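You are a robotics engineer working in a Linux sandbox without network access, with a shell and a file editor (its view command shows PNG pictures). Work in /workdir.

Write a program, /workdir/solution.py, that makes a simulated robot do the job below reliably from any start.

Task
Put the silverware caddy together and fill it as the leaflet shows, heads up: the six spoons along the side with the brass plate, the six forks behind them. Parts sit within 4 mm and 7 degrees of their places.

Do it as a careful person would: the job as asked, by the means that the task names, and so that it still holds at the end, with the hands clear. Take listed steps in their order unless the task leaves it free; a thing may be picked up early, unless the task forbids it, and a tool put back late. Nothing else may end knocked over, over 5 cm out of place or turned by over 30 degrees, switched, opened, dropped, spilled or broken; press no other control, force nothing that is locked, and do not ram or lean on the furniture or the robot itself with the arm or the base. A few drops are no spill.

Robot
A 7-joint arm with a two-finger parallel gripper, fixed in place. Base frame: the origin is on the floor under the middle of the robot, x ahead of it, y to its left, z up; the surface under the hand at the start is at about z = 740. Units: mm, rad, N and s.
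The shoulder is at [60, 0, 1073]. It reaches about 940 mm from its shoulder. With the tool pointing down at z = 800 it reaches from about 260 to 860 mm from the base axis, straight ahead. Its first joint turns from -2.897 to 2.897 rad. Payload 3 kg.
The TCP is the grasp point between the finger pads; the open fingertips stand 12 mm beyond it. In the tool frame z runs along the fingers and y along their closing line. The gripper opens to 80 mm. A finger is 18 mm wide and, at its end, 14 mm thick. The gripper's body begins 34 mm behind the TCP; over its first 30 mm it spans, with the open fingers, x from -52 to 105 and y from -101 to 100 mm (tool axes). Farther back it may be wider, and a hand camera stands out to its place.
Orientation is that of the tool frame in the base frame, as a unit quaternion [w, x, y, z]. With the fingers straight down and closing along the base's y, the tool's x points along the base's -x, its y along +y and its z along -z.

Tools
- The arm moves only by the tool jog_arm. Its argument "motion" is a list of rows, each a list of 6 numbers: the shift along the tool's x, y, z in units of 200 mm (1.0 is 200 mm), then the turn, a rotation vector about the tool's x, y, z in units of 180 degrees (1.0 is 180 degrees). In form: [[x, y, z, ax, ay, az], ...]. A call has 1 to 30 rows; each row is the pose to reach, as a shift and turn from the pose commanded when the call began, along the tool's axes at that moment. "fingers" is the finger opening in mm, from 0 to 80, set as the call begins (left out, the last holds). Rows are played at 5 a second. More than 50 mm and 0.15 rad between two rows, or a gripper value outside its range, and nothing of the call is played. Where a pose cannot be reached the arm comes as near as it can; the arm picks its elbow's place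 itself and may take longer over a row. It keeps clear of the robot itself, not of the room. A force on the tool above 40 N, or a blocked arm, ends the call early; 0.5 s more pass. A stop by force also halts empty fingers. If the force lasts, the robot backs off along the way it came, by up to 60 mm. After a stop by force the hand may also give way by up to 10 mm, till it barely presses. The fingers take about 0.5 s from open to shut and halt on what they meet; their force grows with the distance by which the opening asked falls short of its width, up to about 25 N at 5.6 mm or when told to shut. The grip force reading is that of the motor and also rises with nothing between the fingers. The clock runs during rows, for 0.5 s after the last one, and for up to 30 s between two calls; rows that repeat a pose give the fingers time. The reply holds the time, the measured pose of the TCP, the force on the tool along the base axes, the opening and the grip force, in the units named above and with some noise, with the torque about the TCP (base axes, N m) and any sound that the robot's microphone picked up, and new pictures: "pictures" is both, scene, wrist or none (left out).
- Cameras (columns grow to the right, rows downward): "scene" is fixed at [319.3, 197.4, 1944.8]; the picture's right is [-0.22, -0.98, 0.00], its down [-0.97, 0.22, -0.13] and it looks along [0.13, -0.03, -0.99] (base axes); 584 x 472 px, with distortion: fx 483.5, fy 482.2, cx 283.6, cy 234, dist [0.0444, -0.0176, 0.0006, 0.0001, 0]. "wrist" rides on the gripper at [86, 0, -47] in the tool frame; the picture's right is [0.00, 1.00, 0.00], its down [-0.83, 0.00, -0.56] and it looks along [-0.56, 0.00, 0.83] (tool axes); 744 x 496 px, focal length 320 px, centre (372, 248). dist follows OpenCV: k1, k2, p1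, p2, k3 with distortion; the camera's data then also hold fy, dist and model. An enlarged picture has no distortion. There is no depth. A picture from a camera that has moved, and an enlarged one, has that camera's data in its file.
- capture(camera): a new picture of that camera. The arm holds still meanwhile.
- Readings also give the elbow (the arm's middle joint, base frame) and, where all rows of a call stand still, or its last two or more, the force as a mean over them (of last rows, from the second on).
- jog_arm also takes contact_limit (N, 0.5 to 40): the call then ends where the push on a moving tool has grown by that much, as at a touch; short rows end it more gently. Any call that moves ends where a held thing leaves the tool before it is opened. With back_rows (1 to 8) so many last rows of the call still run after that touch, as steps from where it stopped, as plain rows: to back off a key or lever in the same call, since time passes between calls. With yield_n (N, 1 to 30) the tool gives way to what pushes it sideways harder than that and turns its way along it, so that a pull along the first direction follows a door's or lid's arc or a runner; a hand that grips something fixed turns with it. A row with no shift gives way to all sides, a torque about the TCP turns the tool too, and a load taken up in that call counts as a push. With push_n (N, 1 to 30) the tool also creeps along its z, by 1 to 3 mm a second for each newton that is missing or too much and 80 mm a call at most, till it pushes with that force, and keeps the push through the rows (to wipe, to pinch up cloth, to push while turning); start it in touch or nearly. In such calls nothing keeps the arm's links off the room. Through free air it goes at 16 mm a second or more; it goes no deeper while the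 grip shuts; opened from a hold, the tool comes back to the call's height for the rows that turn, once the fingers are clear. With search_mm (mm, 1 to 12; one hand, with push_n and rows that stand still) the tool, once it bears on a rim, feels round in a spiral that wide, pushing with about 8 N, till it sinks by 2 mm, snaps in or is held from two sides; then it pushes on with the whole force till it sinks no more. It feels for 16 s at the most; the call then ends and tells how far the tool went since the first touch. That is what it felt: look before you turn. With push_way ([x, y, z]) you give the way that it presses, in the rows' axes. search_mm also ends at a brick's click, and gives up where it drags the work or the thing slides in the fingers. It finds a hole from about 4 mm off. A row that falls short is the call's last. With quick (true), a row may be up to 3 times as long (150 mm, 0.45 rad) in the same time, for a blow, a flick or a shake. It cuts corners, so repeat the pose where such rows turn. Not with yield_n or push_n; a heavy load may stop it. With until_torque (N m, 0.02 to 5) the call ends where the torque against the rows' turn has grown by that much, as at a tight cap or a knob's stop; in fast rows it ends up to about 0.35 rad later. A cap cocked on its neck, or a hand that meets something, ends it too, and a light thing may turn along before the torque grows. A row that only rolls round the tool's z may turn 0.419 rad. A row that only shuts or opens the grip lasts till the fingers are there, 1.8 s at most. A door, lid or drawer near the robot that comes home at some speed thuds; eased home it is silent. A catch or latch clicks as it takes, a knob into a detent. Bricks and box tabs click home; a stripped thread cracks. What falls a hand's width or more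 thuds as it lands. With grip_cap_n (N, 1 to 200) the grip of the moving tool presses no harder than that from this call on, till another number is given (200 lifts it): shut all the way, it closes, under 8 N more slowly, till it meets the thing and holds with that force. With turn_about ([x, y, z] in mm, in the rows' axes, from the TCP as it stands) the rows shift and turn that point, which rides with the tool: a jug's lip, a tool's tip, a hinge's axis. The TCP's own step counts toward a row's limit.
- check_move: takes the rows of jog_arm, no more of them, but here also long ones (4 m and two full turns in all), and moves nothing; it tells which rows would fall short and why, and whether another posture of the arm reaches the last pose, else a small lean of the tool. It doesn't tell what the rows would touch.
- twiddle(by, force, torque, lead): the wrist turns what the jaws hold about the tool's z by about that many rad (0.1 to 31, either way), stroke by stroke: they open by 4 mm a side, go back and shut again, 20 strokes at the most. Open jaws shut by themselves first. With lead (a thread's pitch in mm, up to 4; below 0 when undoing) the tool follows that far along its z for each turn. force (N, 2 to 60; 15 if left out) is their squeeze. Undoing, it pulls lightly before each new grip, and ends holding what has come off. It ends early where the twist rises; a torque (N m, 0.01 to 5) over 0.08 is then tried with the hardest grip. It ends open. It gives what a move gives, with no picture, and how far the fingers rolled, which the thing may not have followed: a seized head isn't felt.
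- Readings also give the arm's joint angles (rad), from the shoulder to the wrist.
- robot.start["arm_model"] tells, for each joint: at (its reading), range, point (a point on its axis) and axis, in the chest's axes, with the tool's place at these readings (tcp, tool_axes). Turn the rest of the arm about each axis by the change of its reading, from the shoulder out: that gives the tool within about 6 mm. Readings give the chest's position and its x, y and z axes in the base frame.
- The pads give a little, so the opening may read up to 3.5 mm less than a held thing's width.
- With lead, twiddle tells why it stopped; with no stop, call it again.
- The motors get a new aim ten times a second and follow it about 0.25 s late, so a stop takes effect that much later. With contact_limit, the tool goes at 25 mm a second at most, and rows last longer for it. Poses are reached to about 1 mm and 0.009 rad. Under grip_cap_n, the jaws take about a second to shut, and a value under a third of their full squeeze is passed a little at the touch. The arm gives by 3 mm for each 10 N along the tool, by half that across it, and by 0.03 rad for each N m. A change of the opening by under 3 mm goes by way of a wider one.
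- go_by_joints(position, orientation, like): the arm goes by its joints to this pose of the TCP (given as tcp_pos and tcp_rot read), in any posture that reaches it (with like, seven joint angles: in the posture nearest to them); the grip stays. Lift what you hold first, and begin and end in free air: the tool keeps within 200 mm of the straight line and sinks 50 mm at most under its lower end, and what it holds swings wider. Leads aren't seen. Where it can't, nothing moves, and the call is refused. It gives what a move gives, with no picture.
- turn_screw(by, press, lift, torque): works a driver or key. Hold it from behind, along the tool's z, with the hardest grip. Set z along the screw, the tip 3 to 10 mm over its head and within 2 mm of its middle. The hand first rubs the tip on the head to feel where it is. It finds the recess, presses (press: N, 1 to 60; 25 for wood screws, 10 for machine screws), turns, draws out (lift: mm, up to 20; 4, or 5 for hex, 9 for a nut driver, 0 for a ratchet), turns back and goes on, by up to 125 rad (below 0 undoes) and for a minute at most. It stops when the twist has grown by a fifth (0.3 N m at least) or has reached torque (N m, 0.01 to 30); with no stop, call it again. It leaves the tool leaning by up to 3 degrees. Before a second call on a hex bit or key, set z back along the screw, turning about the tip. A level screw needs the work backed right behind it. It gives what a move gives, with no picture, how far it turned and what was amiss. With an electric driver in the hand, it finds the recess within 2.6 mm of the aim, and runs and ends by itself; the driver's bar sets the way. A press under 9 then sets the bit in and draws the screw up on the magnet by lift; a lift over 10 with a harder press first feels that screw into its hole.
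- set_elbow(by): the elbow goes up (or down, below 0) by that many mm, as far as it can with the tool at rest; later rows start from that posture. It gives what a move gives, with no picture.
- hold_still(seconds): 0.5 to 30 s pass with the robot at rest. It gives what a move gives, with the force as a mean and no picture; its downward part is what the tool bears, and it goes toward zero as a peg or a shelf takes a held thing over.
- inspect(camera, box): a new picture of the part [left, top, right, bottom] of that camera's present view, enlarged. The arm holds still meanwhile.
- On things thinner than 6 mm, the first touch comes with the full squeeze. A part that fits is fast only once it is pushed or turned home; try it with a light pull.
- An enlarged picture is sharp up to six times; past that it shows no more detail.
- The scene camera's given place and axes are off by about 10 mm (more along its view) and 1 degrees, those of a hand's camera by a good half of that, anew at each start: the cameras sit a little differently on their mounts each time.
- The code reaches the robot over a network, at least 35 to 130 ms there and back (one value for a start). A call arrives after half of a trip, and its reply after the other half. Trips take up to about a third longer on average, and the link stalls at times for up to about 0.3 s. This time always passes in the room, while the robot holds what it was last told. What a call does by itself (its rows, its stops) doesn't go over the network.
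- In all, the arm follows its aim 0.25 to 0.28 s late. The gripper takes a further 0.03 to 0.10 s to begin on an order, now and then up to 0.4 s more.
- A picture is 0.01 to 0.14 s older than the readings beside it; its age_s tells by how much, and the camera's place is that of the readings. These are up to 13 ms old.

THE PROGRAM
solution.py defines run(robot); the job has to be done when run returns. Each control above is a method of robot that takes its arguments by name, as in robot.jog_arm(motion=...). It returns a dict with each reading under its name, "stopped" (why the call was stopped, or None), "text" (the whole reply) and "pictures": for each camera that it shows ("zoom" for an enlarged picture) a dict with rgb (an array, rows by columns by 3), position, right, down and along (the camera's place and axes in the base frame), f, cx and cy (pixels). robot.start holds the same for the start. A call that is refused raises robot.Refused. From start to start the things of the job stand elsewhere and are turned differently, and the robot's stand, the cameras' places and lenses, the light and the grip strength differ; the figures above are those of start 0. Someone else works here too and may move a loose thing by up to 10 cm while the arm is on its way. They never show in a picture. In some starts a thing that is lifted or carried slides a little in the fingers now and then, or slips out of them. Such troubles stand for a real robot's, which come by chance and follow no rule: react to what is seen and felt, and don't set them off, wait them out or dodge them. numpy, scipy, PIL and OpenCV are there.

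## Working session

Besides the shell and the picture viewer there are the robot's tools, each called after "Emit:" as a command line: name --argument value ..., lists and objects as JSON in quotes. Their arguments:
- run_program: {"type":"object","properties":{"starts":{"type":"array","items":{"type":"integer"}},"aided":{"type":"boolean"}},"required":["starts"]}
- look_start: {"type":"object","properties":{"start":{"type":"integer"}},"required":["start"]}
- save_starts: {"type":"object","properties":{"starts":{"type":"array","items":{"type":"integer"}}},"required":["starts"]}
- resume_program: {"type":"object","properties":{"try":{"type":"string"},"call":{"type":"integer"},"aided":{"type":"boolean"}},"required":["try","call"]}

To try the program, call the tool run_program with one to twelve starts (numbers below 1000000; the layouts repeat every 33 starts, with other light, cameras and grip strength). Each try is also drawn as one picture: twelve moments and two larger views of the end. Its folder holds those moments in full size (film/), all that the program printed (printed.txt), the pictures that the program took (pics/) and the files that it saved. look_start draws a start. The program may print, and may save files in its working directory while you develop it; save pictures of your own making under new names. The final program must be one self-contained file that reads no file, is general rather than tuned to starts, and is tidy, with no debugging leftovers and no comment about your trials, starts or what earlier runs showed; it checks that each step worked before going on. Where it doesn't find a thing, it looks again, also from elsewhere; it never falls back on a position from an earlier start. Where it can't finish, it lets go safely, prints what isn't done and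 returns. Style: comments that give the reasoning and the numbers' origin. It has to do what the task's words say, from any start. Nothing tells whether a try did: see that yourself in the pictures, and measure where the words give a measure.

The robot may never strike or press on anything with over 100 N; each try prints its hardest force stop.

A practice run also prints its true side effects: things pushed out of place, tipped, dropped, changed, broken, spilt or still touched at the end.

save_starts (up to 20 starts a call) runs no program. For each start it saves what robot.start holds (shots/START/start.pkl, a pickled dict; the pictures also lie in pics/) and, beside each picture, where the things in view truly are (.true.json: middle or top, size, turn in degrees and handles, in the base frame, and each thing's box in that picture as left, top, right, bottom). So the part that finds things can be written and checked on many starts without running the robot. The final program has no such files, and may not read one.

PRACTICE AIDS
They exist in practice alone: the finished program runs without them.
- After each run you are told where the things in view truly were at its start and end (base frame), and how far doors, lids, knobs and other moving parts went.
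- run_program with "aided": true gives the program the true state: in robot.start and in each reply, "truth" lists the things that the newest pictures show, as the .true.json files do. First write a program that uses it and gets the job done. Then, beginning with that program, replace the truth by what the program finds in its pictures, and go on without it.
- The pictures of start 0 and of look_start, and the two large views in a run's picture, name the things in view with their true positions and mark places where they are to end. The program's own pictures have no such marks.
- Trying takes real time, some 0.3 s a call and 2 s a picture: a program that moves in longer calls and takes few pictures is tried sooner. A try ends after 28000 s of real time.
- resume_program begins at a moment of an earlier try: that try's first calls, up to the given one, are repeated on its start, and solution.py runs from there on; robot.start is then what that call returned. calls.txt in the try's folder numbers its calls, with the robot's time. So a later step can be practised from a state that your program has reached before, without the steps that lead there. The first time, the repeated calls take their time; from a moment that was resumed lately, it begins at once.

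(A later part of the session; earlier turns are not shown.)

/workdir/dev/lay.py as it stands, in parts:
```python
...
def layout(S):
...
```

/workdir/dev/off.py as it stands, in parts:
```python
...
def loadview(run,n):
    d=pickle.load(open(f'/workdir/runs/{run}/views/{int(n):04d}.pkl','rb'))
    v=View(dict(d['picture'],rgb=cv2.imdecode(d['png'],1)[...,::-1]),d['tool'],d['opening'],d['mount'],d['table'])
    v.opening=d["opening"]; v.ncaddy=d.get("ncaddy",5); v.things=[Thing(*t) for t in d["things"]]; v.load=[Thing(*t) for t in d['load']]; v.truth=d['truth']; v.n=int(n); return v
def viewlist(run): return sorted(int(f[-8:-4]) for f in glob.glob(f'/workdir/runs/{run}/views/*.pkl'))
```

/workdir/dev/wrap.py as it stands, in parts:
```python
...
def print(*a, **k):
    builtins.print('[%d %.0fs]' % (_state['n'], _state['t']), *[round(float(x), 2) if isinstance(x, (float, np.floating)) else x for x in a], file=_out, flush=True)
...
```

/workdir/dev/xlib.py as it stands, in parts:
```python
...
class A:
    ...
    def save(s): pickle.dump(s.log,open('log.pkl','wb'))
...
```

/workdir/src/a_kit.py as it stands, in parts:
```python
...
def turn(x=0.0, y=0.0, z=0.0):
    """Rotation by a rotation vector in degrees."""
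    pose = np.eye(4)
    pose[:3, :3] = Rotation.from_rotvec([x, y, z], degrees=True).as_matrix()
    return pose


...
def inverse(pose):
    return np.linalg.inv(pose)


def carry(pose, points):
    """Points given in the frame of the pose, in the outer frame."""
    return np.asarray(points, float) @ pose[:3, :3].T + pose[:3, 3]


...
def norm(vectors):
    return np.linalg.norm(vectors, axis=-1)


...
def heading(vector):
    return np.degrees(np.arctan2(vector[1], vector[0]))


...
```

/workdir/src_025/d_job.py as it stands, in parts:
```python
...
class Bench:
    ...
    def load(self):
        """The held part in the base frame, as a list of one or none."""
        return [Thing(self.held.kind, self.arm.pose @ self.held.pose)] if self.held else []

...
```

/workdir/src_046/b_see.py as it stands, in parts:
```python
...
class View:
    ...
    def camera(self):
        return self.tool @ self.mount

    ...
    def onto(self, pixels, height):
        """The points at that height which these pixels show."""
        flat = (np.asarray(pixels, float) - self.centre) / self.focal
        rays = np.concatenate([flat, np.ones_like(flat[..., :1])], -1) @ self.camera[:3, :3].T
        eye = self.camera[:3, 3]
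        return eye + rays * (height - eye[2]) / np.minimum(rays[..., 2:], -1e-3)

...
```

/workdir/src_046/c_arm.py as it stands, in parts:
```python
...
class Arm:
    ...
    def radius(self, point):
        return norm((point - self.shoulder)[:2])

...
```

```bash
cd /workdir && grep -ln "grip_cap" dev/*.py runs/*/solution.py src_*/* dev/src_pinch/* 2>/dev/null | head -20; echo; for f in dev/x[1-9].py dev/e[1-9].py; do echo "== $f: $(head -c 300 $f | tr '\n' ' ')"; done; ls runs | head -40 | tr '\n' ' '; cat dev/off.py
```

```text
dev/e6.py
dev/e7.py
dev/x1.py
dev/x2.py
runs/005_start0/solution.py
runs/006_start0/solution.py
runs/009_start0/solution.py
runs/009_start11/solution.py
runs/009_start2/solution.py
runs/010_start0/solution.py
runs/010_start11/solution.py
runs/010_start6/solution.py
runs/011_start0/solution.py
runs/012_start0/solution.py
runs/012_start33/solution.py
runs/013_start1/solution.py
runs/013_start4/solution.py
runs/014_start1/solution.py
runs/014_start11/solution.py
runs/014_start2/solution.py

== dev/x1.py: def run(robot):     a=A(robot)     a.go([600,569,950],down(0),fingers=36)     a.fine([600,570,800],down(0),4,pictures='wrist')     a.fine([600,570,754],down(0),2,pictures='wrist')     a.grip(0,pictures='wrist'); a.truth('fork',[526,569,747],30)     a.go([600,570,790],down(0),step=10,pictures='wrist'
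== dev/x2.py: def trial(a,c,name,L,w,back,cap):     c=np.array(c,float); g=np.array([c[0]+L/2-back,c[1],753.5]); r=L-back     a.go(g+[0,0,60],down(0),fingers=w+12)     a.fine(g+[0,0,20],down(0),1)     a.fine(g,down(0),2)     a.grip(0,n=10,grip_cap_n=cap)     end=g-[r,0,0]     def arc(t0,t1,n,dr=0): return [end+[(
== dev/x3.py: def things(r,name):     t=r['truth']; t=t['things'] if isinstance(t,dict) else t     return [x for x in t if name in x['name']] def aim(target,yaw,pitch,h,off=0):     # camera h above target's level, optical axis (+off deg) through target     R=down(yaw,pitch); a=np.radians(34.2+pitch+off); f=np.arr
== dev/x4.py: def run(robot):     a=A(robot); a.v=False     cp,cR=pose(robot.start); out=open('out.txt','w')     def mv(p,R,step=40,hold=1,tag='',**kw):         nonlocal cp,cR         d=cR.T@(np.array(p)-cp); rv=Rot.from_matrix(cR.T@R).as_rotvec()         n=int(max(np.linalg.norm(d)/step,np.linalg.norm(rv)/0.12))
== dev/x5.py: def run(robot):     robot = Proxy(robot); j = Job(robot); a = j.arm     try:         j.calibrate()         B = j.base.pose         g = tool_pose([0, -8, FINGERTIP], 90)         p = B @ g         j.travel(raised(p, 20), 70)         print(a.touch(raised(p, -5)), a.pose[:3, 3] - p[:3, 3])         a.pla
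== dev/x6.py: import random def arm_drop(j, kinds, rng):     """test only: lets go of the next held part of these kinds somewhere on its way"""     a = j.arm; follow = a.follow     def f(poses, **o):         if j.held and kinds and j.held.kind == kinds[0] and o.get('picture') and len(poses) > 6:             kinds
== dev/x7.py: import random def arm_drop(j, kinds, rng):     """test only: lets go of the next held part of these kinds somewhere on its way"""     a = j.arm; follow = a.follow     def f(poses, **o):         if j.held and kinds and j.held.kind == kinds[0] and o.get('picture') and len(poses) > 6:             kinds
== dev/x8.py: import random def arm_drop(j, when, rng):     """test only: lets go of the held part once on its way, when so many parts are fitted"""     a = j.arm; follow = a.follow     def f(poses, **o):         if j.held and len(j.fitted) in when and o.get('picture') and len(poses) > 6:             when.remove(
== dev/x9.py: import random _run = run; _Job = Job def run(robot):     global _t0, Job; _t0 = _time.time(); rng = random.Random()     robot = Proxy(robot); b = _Job(robot); _state.update(job=b, spy=False); Job = lambda r: b     full = b.to_do; b.to_do = lambda: full() if len(b.fitted) < 6 else []     insert = b.i
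== dev/e1.py: def run(robot):     robot=Proxy(robot); b=Bench(robot)     try:         b.calibrate(); checkpoint(b)         for kind in ('end','rail','fork','spoon'):             th=b.search(kind); print(kind,[t.middle.round(0) for t in th])             t=b.find_again(th[0]); print('again',t.middle,heading(t.pose[
== dev/e2.py: def run(robot):     robot=Proxy(robot); b=Job(robot)     try:         b.calibrate(); checkpoint(b)         for x in (-SLOT_X,SLOT_X): b.fit_end(('end',x,0)); checkpoint(b)         for y in (34,-34): b.fit_rail(('rail',0,y)); checkpoint(b)     except Exception: print(traceback.format_exc()) 
== dev/e3.py: def run(robot):     robot=Proxy(robot); b=Job(robot)     try:         b.calibrate(); checkpoint(b)         for p in PLACES[:2]: b.fit_end(p); checkpoint(b)         e=b.caddy()[1]; yaw=heading(b.base.pose[:3,0])         b.look_at(e.middle,150.,yaw,55,25); b.zoom(e.points,5)         b.look_at(e.middle
== dev/e4.py: def run(robot):     robot=Proxy(robot); b=Job(robot); arm=b.arm     b.calibrate()     for p in PLACES[:4]: b.fitted[p]=shift(z=-300)     for kind,trials in (('fork',(166,158,151,172)),('spoon',(157.5,152,162))):       try:         th=b.search(kind); t=max(th,key=lambda t:norm(t.middle-b.base.middle)
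== dev/e5.py: def run(robot):     robot=Proxy(robot); b=Job(robot)     try:         b.calibrate(); yaw=heading(b.base.pose[:3,0])         for p in PLACES:             for k in range(3):                 try:                     {'end':b.fit_end,'rail':b.fit_rail}.get(p[0],b.stand_piece)(p)                     brea
== dev/e6.py: def run(robot):     robot=Proxy(robot); b=Job(robot); arm=b.arm     b.calibrate(); b.search("end"); b.take_in(b.look_at(b.base.middle+200*b.base.pose[:3,0],340.)); b.take_in(b.look_at(b.base.middle-200*b.base.pose[:3,0],340.))     def wait(force, rows=5, n=1, until=0):         ws=[]         for _ in
== dev/e7.py: def G(kind, side, roll, swing=0):     c=shift(z=PINCH[kind])     return turn(z=roll)@c@turn(x=-swing)@inverse(c)@inverse(LYING)@tool_pose([PINCH[kind],0,7.5+3],90-90*side) def run(robot):     robot=Proxy(robot); b=Job(robot); arm=b.arm     b.calibrate()     for p in PLACES[:2]: b.fit_end(p)     def 
== dev/e8.py: def run(robot):     robot=Proxy(robot); b=Job(robot); arm=b.arm     def P(r,z,sw,lean,bear=0): return tool_pose(arm.around(bear,r,z),bear+sw,lean)     def go(tag,goal,straight=False):         t=arm.reading['time']         s=arm.play((between(arm.aim,goal,40) if straight else arm.sweep(arm.aim,goal))
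== dev/e9.py: def run(robot):     robot=Proxy(robot); b=Job(robot); _state.update(job=b,spy=True)     def attempt(f,*a):         for k in range(3):             try: f(*a); return True             except Trouble as e:                 print('TROUBLE',a,e); b.look(); b.recover(); b.look(); b.staged=None     try:    
002_start1 003_start0 004_start0 005_start0 006_start0 007_start0 007_start11 007_start41 007_start6 007_start7 007_start9 008_start0 009_start0 009_start11 009_start2 010_start0 010_start11 010_start6 011_start0 012_start0 012_start33 013_start1 013_start4 014_start1 014_start11 014_start2 015_start1 015_start3 016_start1 016_start3 017_start1 018_start1 019_start1 019_start11 019_start2 020_start1 020_start11 020_start2 021_start1 021_start11 # offline helpers: loads the source parts into one namespace
import glob,pickle,sys,time
import numpy as np
for f in sorted(glob.glob('/workdir/src/*.py')): exec(compile(open(f).read(),f,'exec'))
np.set_printoptions(precision=2,suppress=True,linewidth=170)
def tpose(r):
    w,x,y,z=r['tcp_rot']; T=shift(*r['tcp_pos']); T[:3,:3]=Rotation.from_quat([x,y,z,w]).as_matrix(); return T
def loadlog(run): return pickle.load(open(f'/workdir/runs/{run}/log.pkl','rb'))
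def wviews(L,mount=None): return [View(r['pictures']['wrist'],tpose(r),r['width'],NOMINAL_MOUNT if mount is None else mount,740) for r in L if 'tcp_pos' in r and 'wrist' in r.get('pictures',{})]
def alltruth(L):
    d={}
    for r in L:
        t=r.get('truth',[]); t=t['things'] if isinstance(t,dict) else t
        for x in t: d[(x['name'],tuple(x['centre']))]=x
    return list(d.values())
def draw(view,things,scale=1,label=None):
    im=cv2.resize(np.clip(view.rgb,0,255).astype(np.uint8),None,fx=scale,fy=scale,interpolation=cv2.INTER_CUBIC)
    for t in things:
        P=[contour(view,s,t.pose)[0] for s in t.shape.solids]+[carry(t.pose,t.shape.rims[:,0])]
        col={'fork':(0,255,255),'spoon':(255,0,255)}.get(t.kind,(255,255,0))
        for p in view.project(np.vstack(P)):
            if abs(p).max()<3000: cv2.circle(im,tuple(int(round(v*16)) for v in (p+.5)*scale-.5),8,col,-1,cv2.LINE_AA,4)
    if label: cv2.putText(im,label,(4,14),0,.5,(0,255,0),1)
    return im
def sheet(ims,cols,name='/workdir/dev/m.png',scale=1):
    h=max(i.shape[0] for i in ims); w=max(i.shape[1] for i in ims)
    W=np.zeros((h*((len(ims)+cols-1)//cols),w*cols,3),np.uint8)
    for k,i in enumerate(ims): W[(k//cols)*h:(k//cols)*h+i.shape[0],(k%cols)*w:(k%cols)*w+i.shape[1]]=i
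    cv2.imwrite(name,cv2.resize(W,None,fx=scale,fy=scale,interpolation=cv2.INTER_AREA)[...,::-1])
def loadview(run,n):
    d=pickle.load(open(f'/workdir/runs/{run}/views/{int(n):04d}.pkl','rb'))
    v=View(dict(d['picture'],rgb=cv2.imdecode(d['png'],1)[...,::-1]),d['tool'],d['opening'],d['mount'],d['table'])
    v.opening=d["opening"]; v.ncaddy=d.get("ncaddy",5); v.things=[Thing(*t) for t in d["things"]]; v.load=[Thing(*t) for t in d['load']]; v.truth=d['truth']; v.n=int(n); return v
def viewlist(run): return sorted(int(f[-8:-4]) for f in glob.glob(f'/workdir/runs/{run}/views/*.pkl'))
```

```bash
cd /workdir && ls shots/0 shots/0/* && python3 -c "
import json,glob
f=glob.glob('shots/0/**/*scene*.true.json',recursive=True)[0]
t=json.load(open(f)); t=t['things'] if isinstance(t,dict) else t
for x in t: print({k:v for k,v in x.items() if k!='box'})
"; grep -l . runs/04[25]_*/out.txt | while read f; do echo $f $(grep FITTED $f | tail -1 | cut -c1-60) $(grep FITTED $f | tail -1 | grep -o 'real.*'); done
```

```text
shots/0/start.pkl

shots/0:
pics
start.pkl

shots/0/pics:
000_scene.json
000_scene.png
000_scene.true.json
000_wrist.json
000_wrist.png
000_wrist.true.json
{'name': 'slate caddy base', 'centre': [610.0, 129.0, 753.0], 'size': [330.0, 124.0, 26.0], 'yaw': -89.0, 'tilt': 0, 'foot_top_z': [740.0, 766.0]}
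{'name': 'pine tree end', 'centre': [462.0, 239.0, 813.0], 'size': [112.0, 12.0, 136.0], 'yaw': -109.0, 'tilt': 0, 'foot_top_z': [745.0, 881.0]}
{'name': 'pine tree end', 'centre': [461.0, 51.0, 813.0], 'size': [112.0, 12.0, 136.0], 'yaw': -100.0, 'tilt': 0, 'foot_top_z': [745.0, 881.0]}
{'name': 'caddy rail', 'centre': [597.0, 332.0, 746.0], 'size': [320.0, 30.0, 12.0], 'yaw': 0.0, 'tilt': 0, 'foot_top_z': [740.0, 752.0]}
{'name': 'caddy rail', 'centre': [576.0, -80.0, 746.0], 'size': [320.0, 30.0, 12.0], 'yaw': 2.0, 'tilt': 0, 'foot_top_z': [740.0, 752.0]}
{'name': 'bistro fork', 'centre': [540.0, 383.0, 747.0], 'size': [24.0, 15.0, 190.0], 'yaw': -91.0, 'tilt': 90, 'foot_top_z': [740.0, 755.0]}
{'name': 'bistro fork', 'centre': [541.0, 435.0, 747.0], 'size': [24.0, 15.0, 190.0], 'yaw': -89.0, 'tilt': 90, 'foot_top_z': [740.0, 755.0]}
{'name': 'bistro fork', 'centre': [547.0, 478.0, 747.0], 'size': [24.0, 15.0, 190.0], 'yaw': -90.0, 'tilt': 90, 'foot_top_z': [740.0, 755.0]}
{'name': 'bistro fork', 'centre': [535.0, 520.0, 747.0], 'size': [24.0, 15.0, 190.0], 'yaw': -92.0, 'tilt': 90, 'foot_top_z': [740.0, 755.0]}
{'name': 'bistro fork', 'centre': [526.0, 569.0, 747.0], 'size': [24.0, 15.0, 190.0], 'yaw': -89.0, 'tilt': 90, 'foot_top_z': [740.0, 755.0]}
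{'name': 'bistro fork', 'centre': [662.0, 651.0, 747.0], 'size': [24.0, 15.0, 190.0], 'yaw': -84.0, 'tilt': 90, 'foot_top_z': [740.0, 755.0]}
{'name': 'bistro spoon', 'centre': [532.0, -151.0, 747.0], 'size': [35.0, 15.0, 185.0], 'yaw': -92.0, 'tilt': 90, 'foot_top_z': [740.0, 755.0]}
{'name': 'bistro spoon', 'centre': [538.0, -193.0, 747.0], 'size': [35.0, 15.0, 185.0], 'yaw': -89.0, 'tilt': 90, 'foot_top_z': [740.0, 755.0]}
{'name': 'bistro spoon', 'centre': [544.0, -242.0, 747.0], 'size': [35.0, 15.0, 185.0], 'yaw': -90.0, 'tilt': 90, 'foot_top_z': [740.0, 755.0]}
{'name': 'bistro spoon', 'centre': [526.0, -291.0, 747.0], 'size': [35.0, 15.0, 185.0], 'yaw': -90.0, 'tilt': 90, 'foot_top_z': [740.0, 755.0]}
{'name': 'bistro spoon', 'centre': [538.0, -334.0, 747.0], 'size': [35.0, 15.0, 185.0], 'yaw': -89.0, 'tilt': 90, 'foot_top_z': [740.0, 755.0]}
runs/042_start231/out.txt [560 1593s] FITTED ('spoon', -110.0, -34.0) [] [574.85 238.3 real 2329 cpu 294
runs/042_start232/out.txt [526 1605s] FITTED ('spoon', 110.0, -34.0) [] [536.93 316.06 real 2296 cpu 306
runs/042_start233/out.txt [483 1493s] FITTED ('spoon', -110.0, -34.0) [] [459.01 589.7 real 2103 cpu 263
runs/042_start234/out.txt [503 1521s] FITTED ('spoon', -110.0, -34.0) [] [382.96 551.8 real 2243 cpu 281
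runs/042_start235/out.txt [515 1583s] FITTED ('spoon', 110.0, -34.0) [] [584.94 380.57 real 2306 cpu 293
runs/042_start236/out.txt [467 1405s] FITTED ('spoon', -110.0, -34.0) [] [457.21 578.4 real 2011 cpu 269
runs/042_start237/out.txt [521 1609s] FITTED ('spoon', 110.0, -34.0) [] [512.08 457.31 real 2326 cpu 304
runs/042_start238/out.txt [515 1549s] FITTED ('spoon', -110.0, -34.0) [] [428.55 548.4 real 2223 cpu 291
runs/042_start239/out.txt [508 1599s] FITTED ('spoon', -110.0, -34.0) [] [437.25 553.5 real 2358 cpu 335
runs/042_start240/out.txt [513 1534s] FITTED ('spoon', -110.0, -34.0) [] [345.02 546.6 real 2255 cpu 283
runs/042_start247/out.txt [549 1748s] FITTED ('spoon', 110.0, -34.0) [] [686.19 403.29 real 2443 cpu 344
runs/042_start249/out.txt [481 1560s] FITTED ('spoon', 110.0, -34.0) [] [581.82 319.14 real 2178 cpu 298
runs/045_start274/out.txt [526 1569s] FITTED ('spoon', -110.0, -34.0) [] [370.89 629.8 real 1955 cpu 302
runs/045_start275/out.txt [527 1691s] FITTED ('fork', -110.0, 34.0) [] [528.59 324.5 real 2148 cpu 357
runs/045_start276/out.txt [489 1487s] FITTED ('spoon', -110.0, -34.0) [] [369.31 561.3 real 1830 cpu 271
runs/045_start277/out.txt [515 1705s] FITTED ('fork', 110.0, 34.0) [] [441.92 490.12 8 real 2124 cpu 340
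runs/045_start278/out.txt [464 1421s] FITTED ('spoon', -110.0, -34.0) [] [490.62 540.8 real 1778 cpu 281
runs/045_start279/out.txt [533 1539s] FITTED ('spoon', -110.0, -34.0) [] [399.71 506.5 real 1864 cpu 280
runs/045_start281/out.txt [484 1489s] FITTED ('spoon', -110.0, -34.0) [] [592.19 242.7 real 1860 cpu 272
runs/045_start283/out.txt [495 1478s] FITTED ('spoon', -110.0, -34.0) [] [296.33 496.4 real 1843 cpu 287
runs/045_start284/out.txt [476 1653s] FITTED ('fork', -110.0, 34.0) [] [602.33 390.49 real 2099 cpu 354
runs/045_start285/out.txt [510 1564s] FITTED ('spoon', -110.0, -34.0) [] [388.24 638.3 real 1963 cpu 275
```

```bash
cd /workdir && cat dev/e6.py; echo; cat dev/e7.py; for r in 012_start0 013_start1 014_start1; do echo == $r; cat runs/$r/out.txt 2>/dev/null | cut -c1-200 | head -30; done
```

```text
def run(robot):
    robot=Proxy(robot); b=Job(robot); arm=b.arm
    b.calibrate(); b.search("end"); b.take_in(b.look_at(b.base.middle+200*b.base.pose[:3,0],340.)); b.take_in(b.look_at(b.base.middle-200*b.base.pose[:3,0],340.))
    def wait(force, rows=5, n=1, until=0):
        ws=[]
        for _ in range(n):
            s=arm.play([arm.aim]*rows, fingers=0.0, grip_cap_n=force); ws.append((arm.reading['time'],arm.opening,arm.reading['grip_force'],bool(s)))
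            if arm.opening<until and not s: break
        print('wait',force,ws, arm.reading['contact_force'])
    for kind in CUTLERY:
      for force in (200.,7.,12.):
        try:
            th=b.search(kind)
            th=[t for t in th if not getattr(t,'used',0) and not any(norm(t.middle-u)<25 for u in _used)]
            t=min(th,key=lambda t:(not b.can_raise(t,(1,90)),arm.radius(t.middle))); t=b.find_again(t)
            if not b.can_raise(t,(1,90)): t=b.lay_out(t,(1,90))
            _used.append(t.middle)
            print('==',kind,force,t.middle)
            goal=t.pose@pinch_grip(kind,1,0)
            b.travel(raised(goal,40),HEAD_WIDTH[kind]+6); arm.settle(raised(goal,18),0.7); arm.touch(goal,stride=3.0)
            wait(force,5,10,14); b.look()
            if arm.opening<14:
                wait(3.,8); 
                path=raising(t,1,90,14)
                s=arm.play(path[:14]+[path[13]]); print('mid',s,arm.opening); b.look()
                s=arm.play(path[14:]+[path[-1],raised(path[-1],5)]); print('up',s,arm.opening); b.look()
                wait(200.,5); b.look()
                s=arm.play([raised(arm.aim,20)]*30); print('hold',s,arm.opening); b.look()
                b.zoom(carry(arm.pose,[[0,-30,-30],[0,30,70]]),5)
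                s=arm.play([path[-1]]); wait(3.,8); s=arm.play(path[::-1]); print('down',s,arm.opening); b.look()
            arm.play([arm.aim]*3,fingers=HEAD_WIDTH[kind]+8, grip_cap_n=200.); arm.move(raised(arm.aim,30))
            b.take_in(b.look_at(t.middle,230.))
        except Exception: print(traceback.format_exc()); b.held=None; arm.play([arm.aim]*3,fingers=45.); arm.play([raised(arm.aim,30)])
_used=[]

def G(kind, side, roll, swing=0):
    c=shift(z=PINCH[kind])
    return turn(z=roll)@c@turn(x=-swing)@inverse(c)@inverse(LYING)@tool_pose([PINCH[kind],0,7.5+3],90-90*side)
def run(robot):
    robot=Proxy(robot); b=Job(robot); arm=b.arm
    b.calibrate()
    for p in PLACES[:2]: b.fit_end(p)
    def wait(force, rows=5, n=1, until=0):
        ws=[]
        for _ in range(n):
            s=arm.play([arm.aim]*rows, fingers=0.0, grip_cap_n=force); ws.append((arm.reading['time'],arm.opening,arm.reading['grip_force'],bool(s)))
            if arm.opening<until and not s: break
        print('wait',force,ws, arm.reading['contact_force'])
    used=[]
    for kind,force,light in (('fork',200.,3.),('spoon',200.,3.),('fork',7.,1.5),('spoon',7.,1.5)):
        try:
            th=[t for t in b.search(kind) if not any(norm(t.middle-u)<40 for u in used)]
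            t=b.find_again(min(th,key=lambda t:arm.radius(t.middle))); used.append(t.middle); home=t.pose
            grip,room=b.handle_grip(t)
            opts=[]
            for h in b.holders:
                for a in range(0,360,15):
                    P=shift(*h.pose[:3,3])@turn(z=a)@shift(-72)@LYING
                    heel=shift(*h.pose[:3,3]+18*h.pose[:3,1])@turn(z=a)@LYING@shift(0,4.5,3)
                    for side in (1,-1):
                        piv=lambda al,sw:heel@turn(x=al)@shift(0,-4.5,-3)@G(kind,side,0,sw)
                        path=[piv(15+40*k/12,90*k/12) for k in range(13)]+[piv(55+35*k/6,90) for k in range(1,7)]
                        for roll in (25,-25):
                            r=min(b.room([P@grip],24,h),b.room([P@G(kind,side,roll)],50,h),b.room(path[::3],20,h),gap(np.array([[t.shape.low,t.shape.high]]),P,b.obstacles(h)))
                            opts.append((min(r,15)-abs(arm.swivel(P@grip)-20)/100-abs(arm.swivel(path[0])-20)/100,P,side,roll,path,h))
            r,P,side,roll,path,h=max(opts,key=lambda o:o[0]); print('==',kind,force,r,heading(P[:3,2]),side,roll)
            b.grasp(t,grip,24,15); arm.move(raised(arm.aim,25),stride=10.)
            t=b.set_down([P@inverse(b.held.pose)]); b.loose.remove(t)
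            b.look_at(carry(P,[0,0,130]),150.,yaw_of(P@G(kind,side,0)),20,0); b.zoom(carry(P,[[0,0,90],[0,0,190]])); print(truth_near(robot,kind,t.middle,60),t.middle,heading(P[:3,2]))
            goal=P@G(kind,side,roll)
            b.travel(goal@shift(z=-50),HEAD_WIDTH[kind]+12); arm.settle(goal@shift(z=-30),0.7); arm.touch(goal,stride=3.0); b.look()
            wait(force,3,10,14); b.look()
            if arm.opening>14 or arm.opening<1: raise Trouble('no flip')
            wait(200.,3); arm.move(raised(arm.aim,25),stride=10.)
            b.held=Thing(kind,inverse(G(kind,side,np.sign(roll)*90))); b.look()
            b.travel(raised(path[0],15)); arm.move(raised(path[0],1),stride=5.); wait(light,8); b.look()
            s=arm.play(path[:13]+[path[12]]); print('mid',s,arm.opening); b.look()
            s=arm.play(path[13:]+[path[-1]]); print('up',s,arm.opening)
            c=shift(z=PINCH[kind]); b.held.pose=inverse(turn(z=np.sign(roll)*90)@G(kind,side,0,90)); b.look(); print(truth_near(robot,kind,b.load()[0].middle,60),b.load()[0].middle)
            wait(200.,5); s=arm.play([raised(arm.aim,20)]*25); print('hold',s,arm.opening); b.look(); print(truth_near(robot,kind,b.load()[0].middle,60),b.load()[0].middle)
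            b.zoom(carry(arm.pose,[[0,-30,-30],[0,30,170]]),5)
            s=arm.play([path[-1]]); wait(light,8); s=arm.play(path[::-1]); wait(200.,3); arm.move(raised(arm.aim,25),stride=10.)
            b.held=Thing(kind,inverse(G(kind,side,np.sign(roll)*90)))
            back=home@G(kind,side,0)
            if not arm.reaches(back): back=home@shift(z=190)@turn(y=180)@G(kind,side,0)
            b.travel(raised(back,14)); b.held=None; arm.play([arm.aim]*3,fingers=20.); arm.move(raised(arm.aim,40))
            b.take_in(b.look_at(home[:3,3],300.))
        except Exception: print(traceback.format_exc()); b.held=None; arm.play([arm.aim]*3,fingers=45.); arm.play([raised(arm.aim,40)]); b.look(); break
== 012_start0
[5 21s] calib 0.95 0.91 [610.27 128.58 766.  ] 90.87
[5 21s] brass [np.float64(0.994411826133728), np.float64(0.08681035041809082)]
[8 30s] table 0.2
[9 31s] checkpoint
[11 40s] choose 4.87 [ 0.  0. 90.] 40.53 -25.81
[15 53s] grasp end 11.9 [-0.23  0.26  0.8 ]
[17 58s] held 1.0 64 [-2.85 -0.13 -0.45] [ 0.02  1.65 -0.01]
[17 58s] track 0.99 422 [ 0.24 -0.41  0.  ] -0.02
[21 64s] end stop [-0.1  -0.15 -0.2 ]
[24 70s] confirm ('end', -147.0, 0.0) 0.79 118 [ 1.48  1.06 -5.62] [-0.14  1.44  0.61]
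[24 70s] checkpoint
[25 73s] choose 4.86 [ 0.  0. 90.] 72.3 2.81
[31 87s] grasp end 11.6 [-0.4  -0.72  0.5 ]
[33 93s] held 1.0 64 [-2.71 -0.13 -0.46] [-0.04  1.56  0.03]
[33 93s] track 0.96 435 [0.99 0.18 0.  ] -0.44
[38 100s] end stop [ 0.36 -0.05 -0.5 ]
[41 105s] confirm ('end', 147.0, 0.0) 0.92 65 [ 0.55  0.02 -1.38] [-0.04  0.3  -0.03]
[41 105s] checkpoint
[48 119s] choose 2.99 [-88.    0.   13.5] -36.45 86.46
[53 133s] grasp rail 28.8 [-0.3   0.68 -0.7 ]
[55 141s] held 0.9 182 [ 0.5  -0.06  0.34] [ 0.03 -0.38 -0.12]
[55 141s] track 0.55 150 [-1.54 -1.26  0.  ] 0.66
[55 141s] Traceback (most recent call last):
  File "solution.py", line 1413, in run
    for p in PLACES[2:4]: b.fit_rail(p); checkpoint(b)
                          ~~~~~~~~~~^^^
  File "solution.py", line 1243, in fit_rail
    goal = self.bring_over(seat, rise + 20)
  File "solution.py", line 1173, in bring_over
    self.track_base(view)
== 013_start1
[6 23s] calib 0.87 0.78 [483.43 417.6  766.  ] 135.03
[6 23s] brass [np.float64(0.9691565036773682), np.float64(0.14118659496307373)]
[9 31s] table 0.2
[17 53s] grasp fork 14.0 [ 0.8 -0.1  0.1]
[23 66s] == fork 166 [290.11 465.58 747.7 ]
[26 72s] trouble the fingers met something on their way round the fork
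[28 77s] == fork 158 [289.52 460.06 747.7 ]
[32 85s] trouble the fingers met something on their way round the fork
[34 89s] == fork 151 [289.15 466.73 747.7 ]
[38 97s] trouble the fingers met something on their way round the fork
[39 98s] Traceback (most recent call last):
  File "solution.py", line 1418, in run
    b.grasp(t,inverse(t.pose)@path[0],HEAD_WIDTH[kind]+6,HEAD_WIDTH[kind],3.0)
    ~~~~~~~^^^^^^^^^^^^^^^^^^^^^^^^^^^^^^^^^^^^^^^^^^^^^^^^^^^^^^^^^^^^^^^^^^^
  File "solution.py", line 1138, in grasp
    raise Trouble(f"the fingers met something on their way round the {thing.kind}")
<run_path>.Trouble: the fingers met something on their way round the fork

During handling of the above exception, another exception occurred:

Traceback (most recent call last):
  File "solution.py", line 1425, in run
    except Trouble as e: print('trouble',e); b.held=None; arm.fingers(60); b.loose.append(t)
                                                          ~~~~~~~~~~~^^^^
  File "solution.py", line 846, in fingers
    self.follow([self.aim] * (10 if force < 10 else 3), fingers=float(opening), grip_cap_n=force)
    ~~~~~~~~~~~^^^^^^^^^^^^^^^^^^^^^^^^^^^^^^^^^^^^^^^^^^^^^^^^^^^^^^^^^^^^^^^^^^^^^^^^^^^^^^^^^^
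  File "solution.py", line 810, in follow
    raise Trouble(f"the move was {stopped.split(';')[0]}")
<run_path>.Trouble: the move was stopped in row 1: the force on the tool passed its limit at 40 N (the readings are from after the stop)
== 014_start1
[6 23s] calib 0.86 0.78 [483.37 417.67 766.  ] 135.03
[6 23s] brass [np.float64(0.9695569276809692), np.float64(0.14231276512145996)]
[9 31s] table 0.2
[12 39s] choose 4.83 [ 0.  0. 90.] 71.06 -13.51
[17 53s] grasp end 11.6 [-0.07 -0.63  0.3 ]
[19 58s] held 0.52 66 [ 1.24 -0.46  3.03] [-0.05  7.89  0.19] [13.64 -0.37  2.19]
[19 58s] TROUBLE ('end', -147.0, 0.0) the end is not in the hand as it was taken
[25 74s] choose 4.83 [ 0.  0. 90.] 71.4 -13.51
[29 88s] grasp end 11.6 [-0.18 -0.71  0.2 ]
[31 93s] held 0.51 65 [ 0.21 -0.51  2.33] [-0.01  8.62  0.08] [13.73 -0.49  1.33]
[31 93s] TROUBLE ('end', -147.0, 0.0) the end is not in the hand as it was taken
[37 109s] choose 4.83 [ 0.  0. 90.] 71.8 -13.51
[41 122s] grasp end 11.5 [0.37 0.1  0.8 ]
[43 127s] held 0.87 63 [-3.03 -0.29 -1.38] [-0.03  2.56  0.11] [ 1.03 -0.24 -1.49]
[43 127s] track 0.74 0.89 375 [ 0.2  -0.76  0.  ] -0.48
[45 132s] stop end [0.15 1.07 1.92] [0.07, -0.05, 0.0]
[48 138s] confirm ('end', -147.0, 0.0) 0.75 106 [-0.02  0.23  0.  ]
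[49 141s] choose 4.81 [ 0.  0. 90.] -69.44 14.26
[53 153s] grasp end 11.7 [-0.27  0.71  0.1 ]
[55 158s] held 0.92 65 [ 0.87 -0.4  -0.01] [-0.15 -0.7   0.01] [-0.23 -0.17 -0.02]
[55 158s] track 0.99 0.96 387 [0.07 0.16 0.  ] 0.1
[61 167s] stop end [-0.08  0.52 -0.3 ] [-0.03, 0.04, 0.0]
[64 172s] confirm ('end', 147.0, 0.0) 0.84 105 [ 0.17  0.32 -0.  ]
[65 174s] choose 3.75 [-55.    0.   13.5] 21.91 95.37
[69 185s] grasp rail 29.0 [ 0.97 -0.94 -0.9 ]
[71 192s] held 0.9 132 [ 0.05 -0.18 -0.13] [ 0.17 -0.35  0.16] [-0.02 -0.37 -0.46]
[71 192s] track 0.99 1.0 117 [-0.63  0.16  0.  ] 0.08
[74 198s] stop rail [ 0.27 -0.34 -0.  ] [-0.01, 0.02, -0.06]
[77 205s] confirm ('rail', 0.0, 34.0) 0.83 380 [ 0.94 -0.36  0.  ]
[78 208s] choose 3.66 [-55.    0.   13.5] -23.44 96.02
```

Emit:
save_starts --starts '[23,32]'

```text
shots/23: start.pkl, pics/000_scene.true.json, pics/000_wrist.true.json
shots/32: start.pkl, pics/000_scene.true.json, pics/000_wrist.true.json
```

```bash
cd /workdir && python3 -c "
from PIL import Image, ImageDraw
M=Image.new('RGB',(584*3,472*2))
for i,s in enumerate([11,13,20,23,32,0]):
    im=Image.open(f'shots/{s}/pics/000_scene.png').convert('RGB').resize((584,472))
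    ImageDraw.Draw(im).text((8,8),str(s),fill=(255,255,0)); M.paste(im,((i%3)*584,(i//3)*472))
M.save('dev/out/flipped.png')
"; cat > dev/f1.py <<'E'
__name__='x'
exec(open('/workdir/dev/lay.py').read())
for S in (11,13,20,23,32):
    j=layout(S); a=j.arm
    B=j.base.pose
    if carry(inverse(B),a.shoulder)[1]<0: j.base.pose=B=B@turn(z=180)
    print(S,'shoulder in base frame',carry(inverse(B),a.shoulder),'r',a.radius(B[:3,3]), 'base',B[:3,3],heading(B[:3,0]))
    for t in j.loose:
        if t.kind!='fork': print('   ',t.kind,carry(inverse(B),t.middle).round(0),round(heading((inverse(B)@t.pose)[:3,2 if t.kind=='spoon' else 0])))
E
python3 dev/f1.py
```

```text
11 shoulder in base frame [133.25 549.2  307.1 ] r 565.1380362353962 base [450. 409. 766.] 150.0
    end [139. 155.  47.] 151
    end [-38. 168.  47.] 172
    rail [200. -67. -20.] -105
    rail [-196.  100.  -20.] -107
    spoon [-229.  191.  -18.] -106
    spoon [-272.  197.  -18.] -103
    spoon [-322.  204.  -18.] -105
    spoon [-366.  228.  -18.] -106
    spoon [-408.  233.  -18.] -103
13 shoulder in base frame [-143.24  601.79  307.1 ] r 618.6031118576757 base [524. 409. 766.] 118.00000000000001
    end [ 44. 186.  47.] -167
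    end [-139.  143.   47.] -141
    rail [186. 122. -20.] -73
    rail [-220.   -2.  -20.] -73
    spoon [-287.   41.  -18.] -74
    spoon [-333.   26.  -18.] -71
    spoon [-379.    6.  -18.] -73
    spoon [-429.    2.  -18.] -74
    spoon [-468.  -16.  -18.] -71
20 shoulder in base frame [256.54 593.24 307.  ] r 646.332747120243 base [512. 462. 766.] 159.0
    end [141. 127.  47.] 151
    end [ 12. 220.  47.] 123
    rail [238.  10. -20.] -112
    rail [-151.  168.  -20.] -114
    spoon [-177.  231.  -18.] -115
    spoon [-220.  263.  -18.] -112
    spoon [-267.  277.  -18.] -114
    spoon [-307.  309.  -18.] -115
    spoon [-348.  320.  -18.] -112
23 shoulder in base frame [-114.94  633.1   306.9 ] r 643.4502389462607 base [471. 495. 766.] 130.0
    end [ 19. 142.  47.] 176
    end [-45. 227.  47.] -165
    rail [206.  78. -20.] -83
    rail [-211.   70.  -20.] -85
    spoon [-276.  148.  -18.] -88
    spoon [-320.  118.  -18.] -83
    spoon [-370.  107.  -18.] -85
    spoon [-420.  115.  -18.] -86
    spoon [-461.  105.  -18.] -83
32 shoulder in base frame [-59.59 558.23 307.1 ] r 561.4041414168585 base [483. 369. 766.] 125.00000000000001
    end [ 56. 162.  47.] 179
    end [-78. 155.  47.] -175
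    rail [200. 109. -20.] -80
    rail [-216.   32.  -20.] -81
    spoon [-287.   72.  -18.] -82
    spoon [-327.   58.  -18.] -78
    spoon [-375.   44.  -18.] -80
    spoon [-425.   47.  -18.] -82
    spoon [-466.   34.  -18.] -78
    spoon [-512. -106.  -18.] -83
```

View /workdir/dev/out/flipped.png

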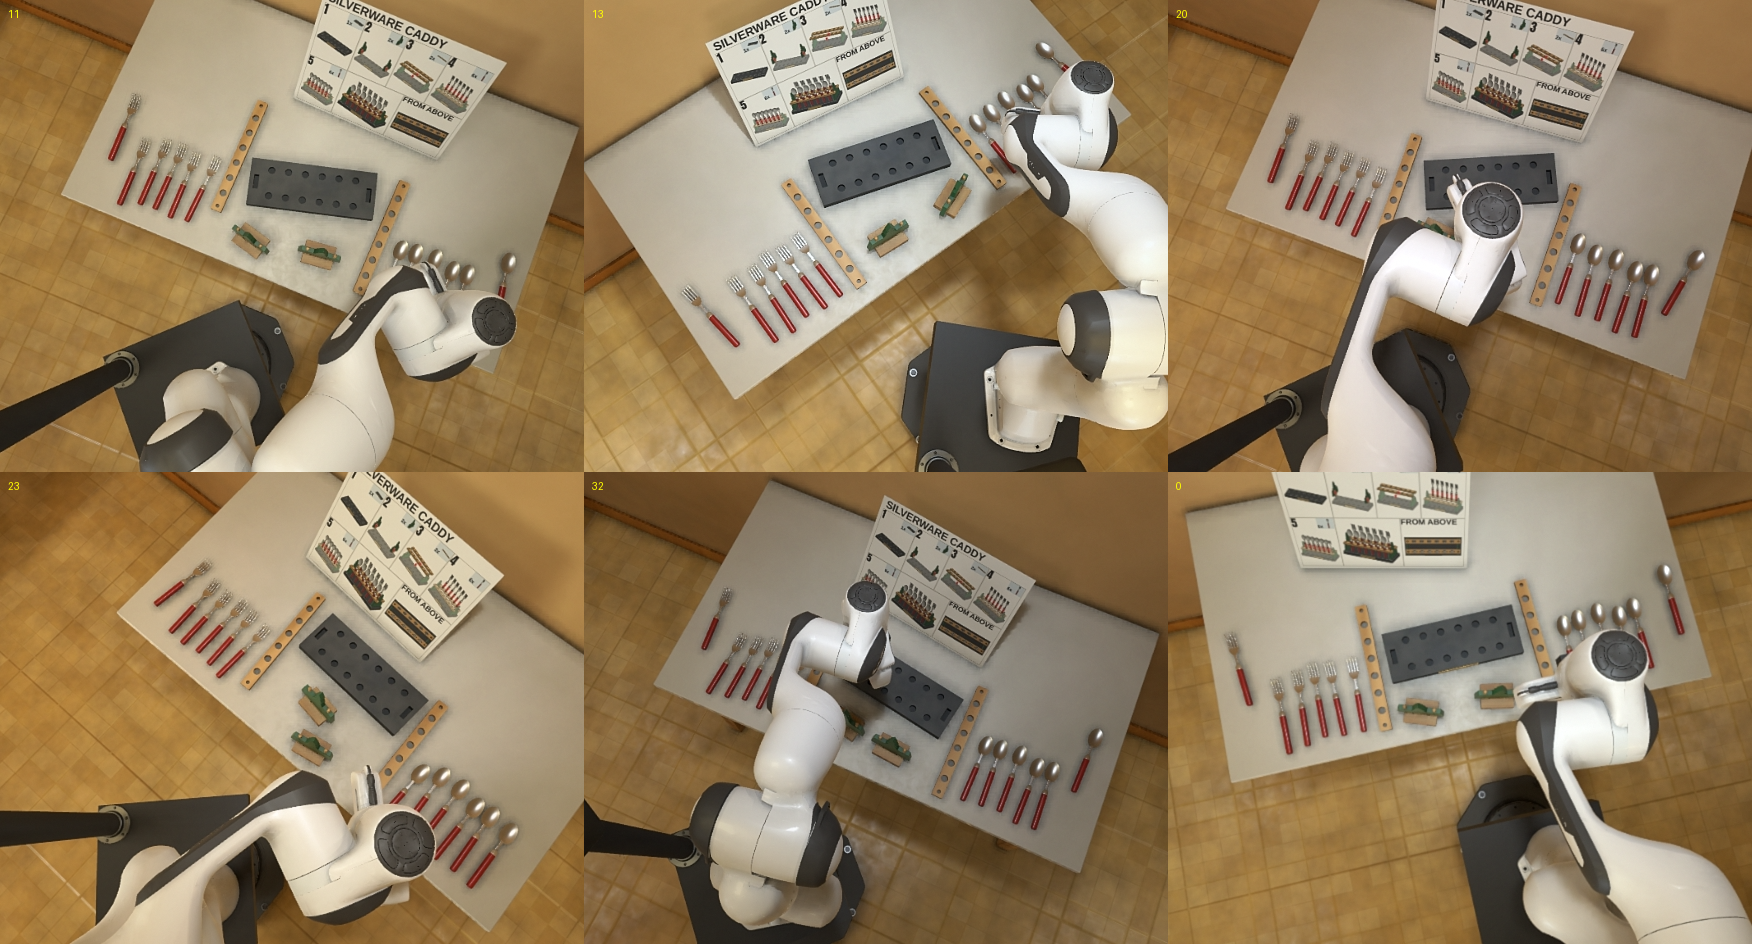

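```bash
cd /workdir && cat > dev/f2.py <<'E'
# where the leaflet stands, by triangulating features in the logged views
__name__='x'
exec(open('/workdir/dev/off.py').read())
import os
rng=np.random.default_rng(0)
def cloud(run):
    ns=viewlist(run); vs=[loadview(run,n) for n in ns[-24:]]
    B=[t for t in vs[-1].things if t.kind=='base'][0].pose
    if carry(inverse(B),[60,0,1073])[1]<0: B=B@turn(z=180)
    sift=cv2.SIFT_create(1500); F=[sift.detectAndCompute(cv2.cvtColor(np.clip(v.rgb,0,255).astype(np.uint8),cv2.COLOR_RGB2GRAY),None) for v in vs]
    out=[]
    def rays(v,px):
        p=v.onto(px,0.0); c=v.camera[:3,3]; d=p-c; d/=norm(d)[:,None]
        return c,d*np.sign(d@v.camera[:3,2])[:,None]
    for i,j in itertools.combinations(range(len(vs)),2):
        d=norm(vs[i].camera[:3,3]-vs[j].camera[:3,3])
        if not 60<d<220 or F[i][1] is None or F[j][1] is None: continue
        m=[a for a,b in cv2.BFMatcher().knnMatch(F[i][1],F[j][1],k=2) if a.distance<0.7*b.distance]
        if len(m)<5: continue
        c1,d1=rays(vs[i],np.array([F[i][0][a.queryIdx].pt for a in m])); c2,d2=rays(vs[j],np.array([F[j][0][a.trainIdx].pt for a in m]))
        n=np.cross(d1,d2); nn=(n*n).sum(1); t=(np.cross(c2-c1,d2)*n).sum(1)/nn; s=(np.cross(c2-c1,d1)*n).sum(1)/nn
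        P,Q=c1+d1*t[:,None],c2+d2*s[:,None]; ok=(norm(P-Q)<1.5)&(t>100)&(t<700)&(nn>0.02)
        out.append(carry(inverse(B),(P+Q)[ok]/2))
    P=np.vstack(out); return B,P[(P[:,1]<-80)&(P[:,2]>-26)]
res={}
for run in sorted(r for r in os.listdir('runs') if r[:3] in('042','045')):
    B,P=cloud(run); best=None
    for _ in range(300):
        a,b,c=P[rng.choice(len(P),3,False)]; n=np.cross(b-a,c-a); n/=norm(n)+1e-9; k=abs((P-a)@n)<2.5
        if best is None or k.sum()>best.sum(): best=k
    Q=P[best]; A=np.linalg.lstsq(np.c_[np.ones(len(Q)),Q[:,0],Q[:,2]],Q[:,1],rcond=None)[0]
    x0,x1=np.percentile(Q[:,0],[0.3,99.7]); S=int(run.split('start')[1])%33; res[S]=(B,A,x0,x1,Q[:,2].max())
    print(S,len(Q),'yaw %.0f lean %.0f x %.0f..%.0f top %.0f  y at z=100: %.0f %.0f; foot %.0f %.0f'%(np.degrees(np.arctan(A[1])),np.degrees(np.arctan(-A[2])),x0,x1,Q[:,2].max(),*[A@[1,x,z] for z in(100,-26) for x in(x0,x1)]),'shoulder',carry(inverse(B),[60,0,1073])[:2].round(),flush=True)
pickle.dump(res,open('dev/leaflets.pkl','wb'))
E
time python3 dev/f2.py
```

```text
0 1546 yaw -13 lean 31 x -90..310 top 211  y at z=100: -254 -348; foot -179 -273 shoulder [-120.  553.]
1 900 yaw 6 lean 31 x -57..340 top 216  y at z=100: -287 -247; foot -211 -172 shoulder [  3. 595.]
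2 1148 yaw 10 lean 30 x -278..109 top 233  y at z=100: -274 -205; foot -201 -131 shoulder [-37. 731.]
3 1365 yaw -1 lean 30 x -186..216 top 221  y at z=100: -281 -286; foot -209 -214 shoulder [-36. 657.]
4 2572 yaw -7 lean 31 x -272..122 top 220  y at z=100: -225 -273; foot -150 -198 shoulder [-10. 675.]
5 3442 yaw -5 lean 30 x -68..325 top 224  y at z=100: -213 -246; foot -141 -173 shoulder [-83. 709.]
6 1703 yaw -34 lean 35 x -290..75 top 224  y at z=100: -125 -368; foot -36 -279 shoulder [197. 599.]
7 1491 yaw -6 lean 31 x -91..299 top 227  y at z=100: -212 -256; foot -137 -181 shoulder [ 12. 687.]
8 1614 yaw 4 lean 29 x -246..170 top 247  y at z=100: -256 -230; foot -187 -161 shoulder [-26. 690.]
9 1538 yaw 20 lean 32 x -189..149 top 224  y at z=100: -296 -174; foot -218 -97 shoulder [-130.  602.]
16 1769 yaw -19 lean 32 x -260..124 top 227  y at z=100: -191 -324; foot -113 -246 shoulder [152. 731.]
18 2007 yaw -11 lean 31 x -230..157 top 223  y at z=100: -227 -302; foot -152 -228 shoulder [ 83. 615.]
10 1507 yaw 6 lean 30 x -194..192 top 229  y at z=100: -246 -204; foot -172 -131 shoulder [-204.  662.]
11 2384 yaw -16 lean 31 x -322..49 top 230  y at z=100: -199 -307; foot -123 -232 shoulder [136. 548.]
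12 1322 yaw -5 lean 28 x -281..147 top 223  y at z=100: -216 -250; foot -150 -184 shoulder [-47. 655.]
13 3288 yaw 8 lean 30 x -114..280 top 231  y at z=100: -270 -213; foot -196 -140 shoulder [-141.  602.]
14 2910 yaw 20 lean 29 x -190..356 top 242  y at z=100: -334 -140; foot -264 -70 shoulder [-171.  666.]
15 2017 yaw 8 lean 29 x -136..261 top 222  y at z=100: -343 -290; foot -274 -221 shoulder [-36. 626.]
17 2541 yaw -1 lean 30 x -81..313 top 212  y at z=100: -292 -302; foot -219 -229 shoulder [-180.  542.]
19 1360 yaw -7 lean 30 x -134..256 top 222  y at z=100: -242 -289; foot -170 -217 shoulder [-94. 544.]
20 5729 yaw -20 lean 31 x -260..124 top 234  y at z=100: -157 -296; foot -80 -219 shoulder [252. 596.]
21 2269 yaw -9 lean 30 x -245..134 top 231  y at z=100: -170 -228; foot -96 -154 shoulder [-65. 730.]
real	2m36.625s
user	3m34.755s
sys	0m14.558s
```

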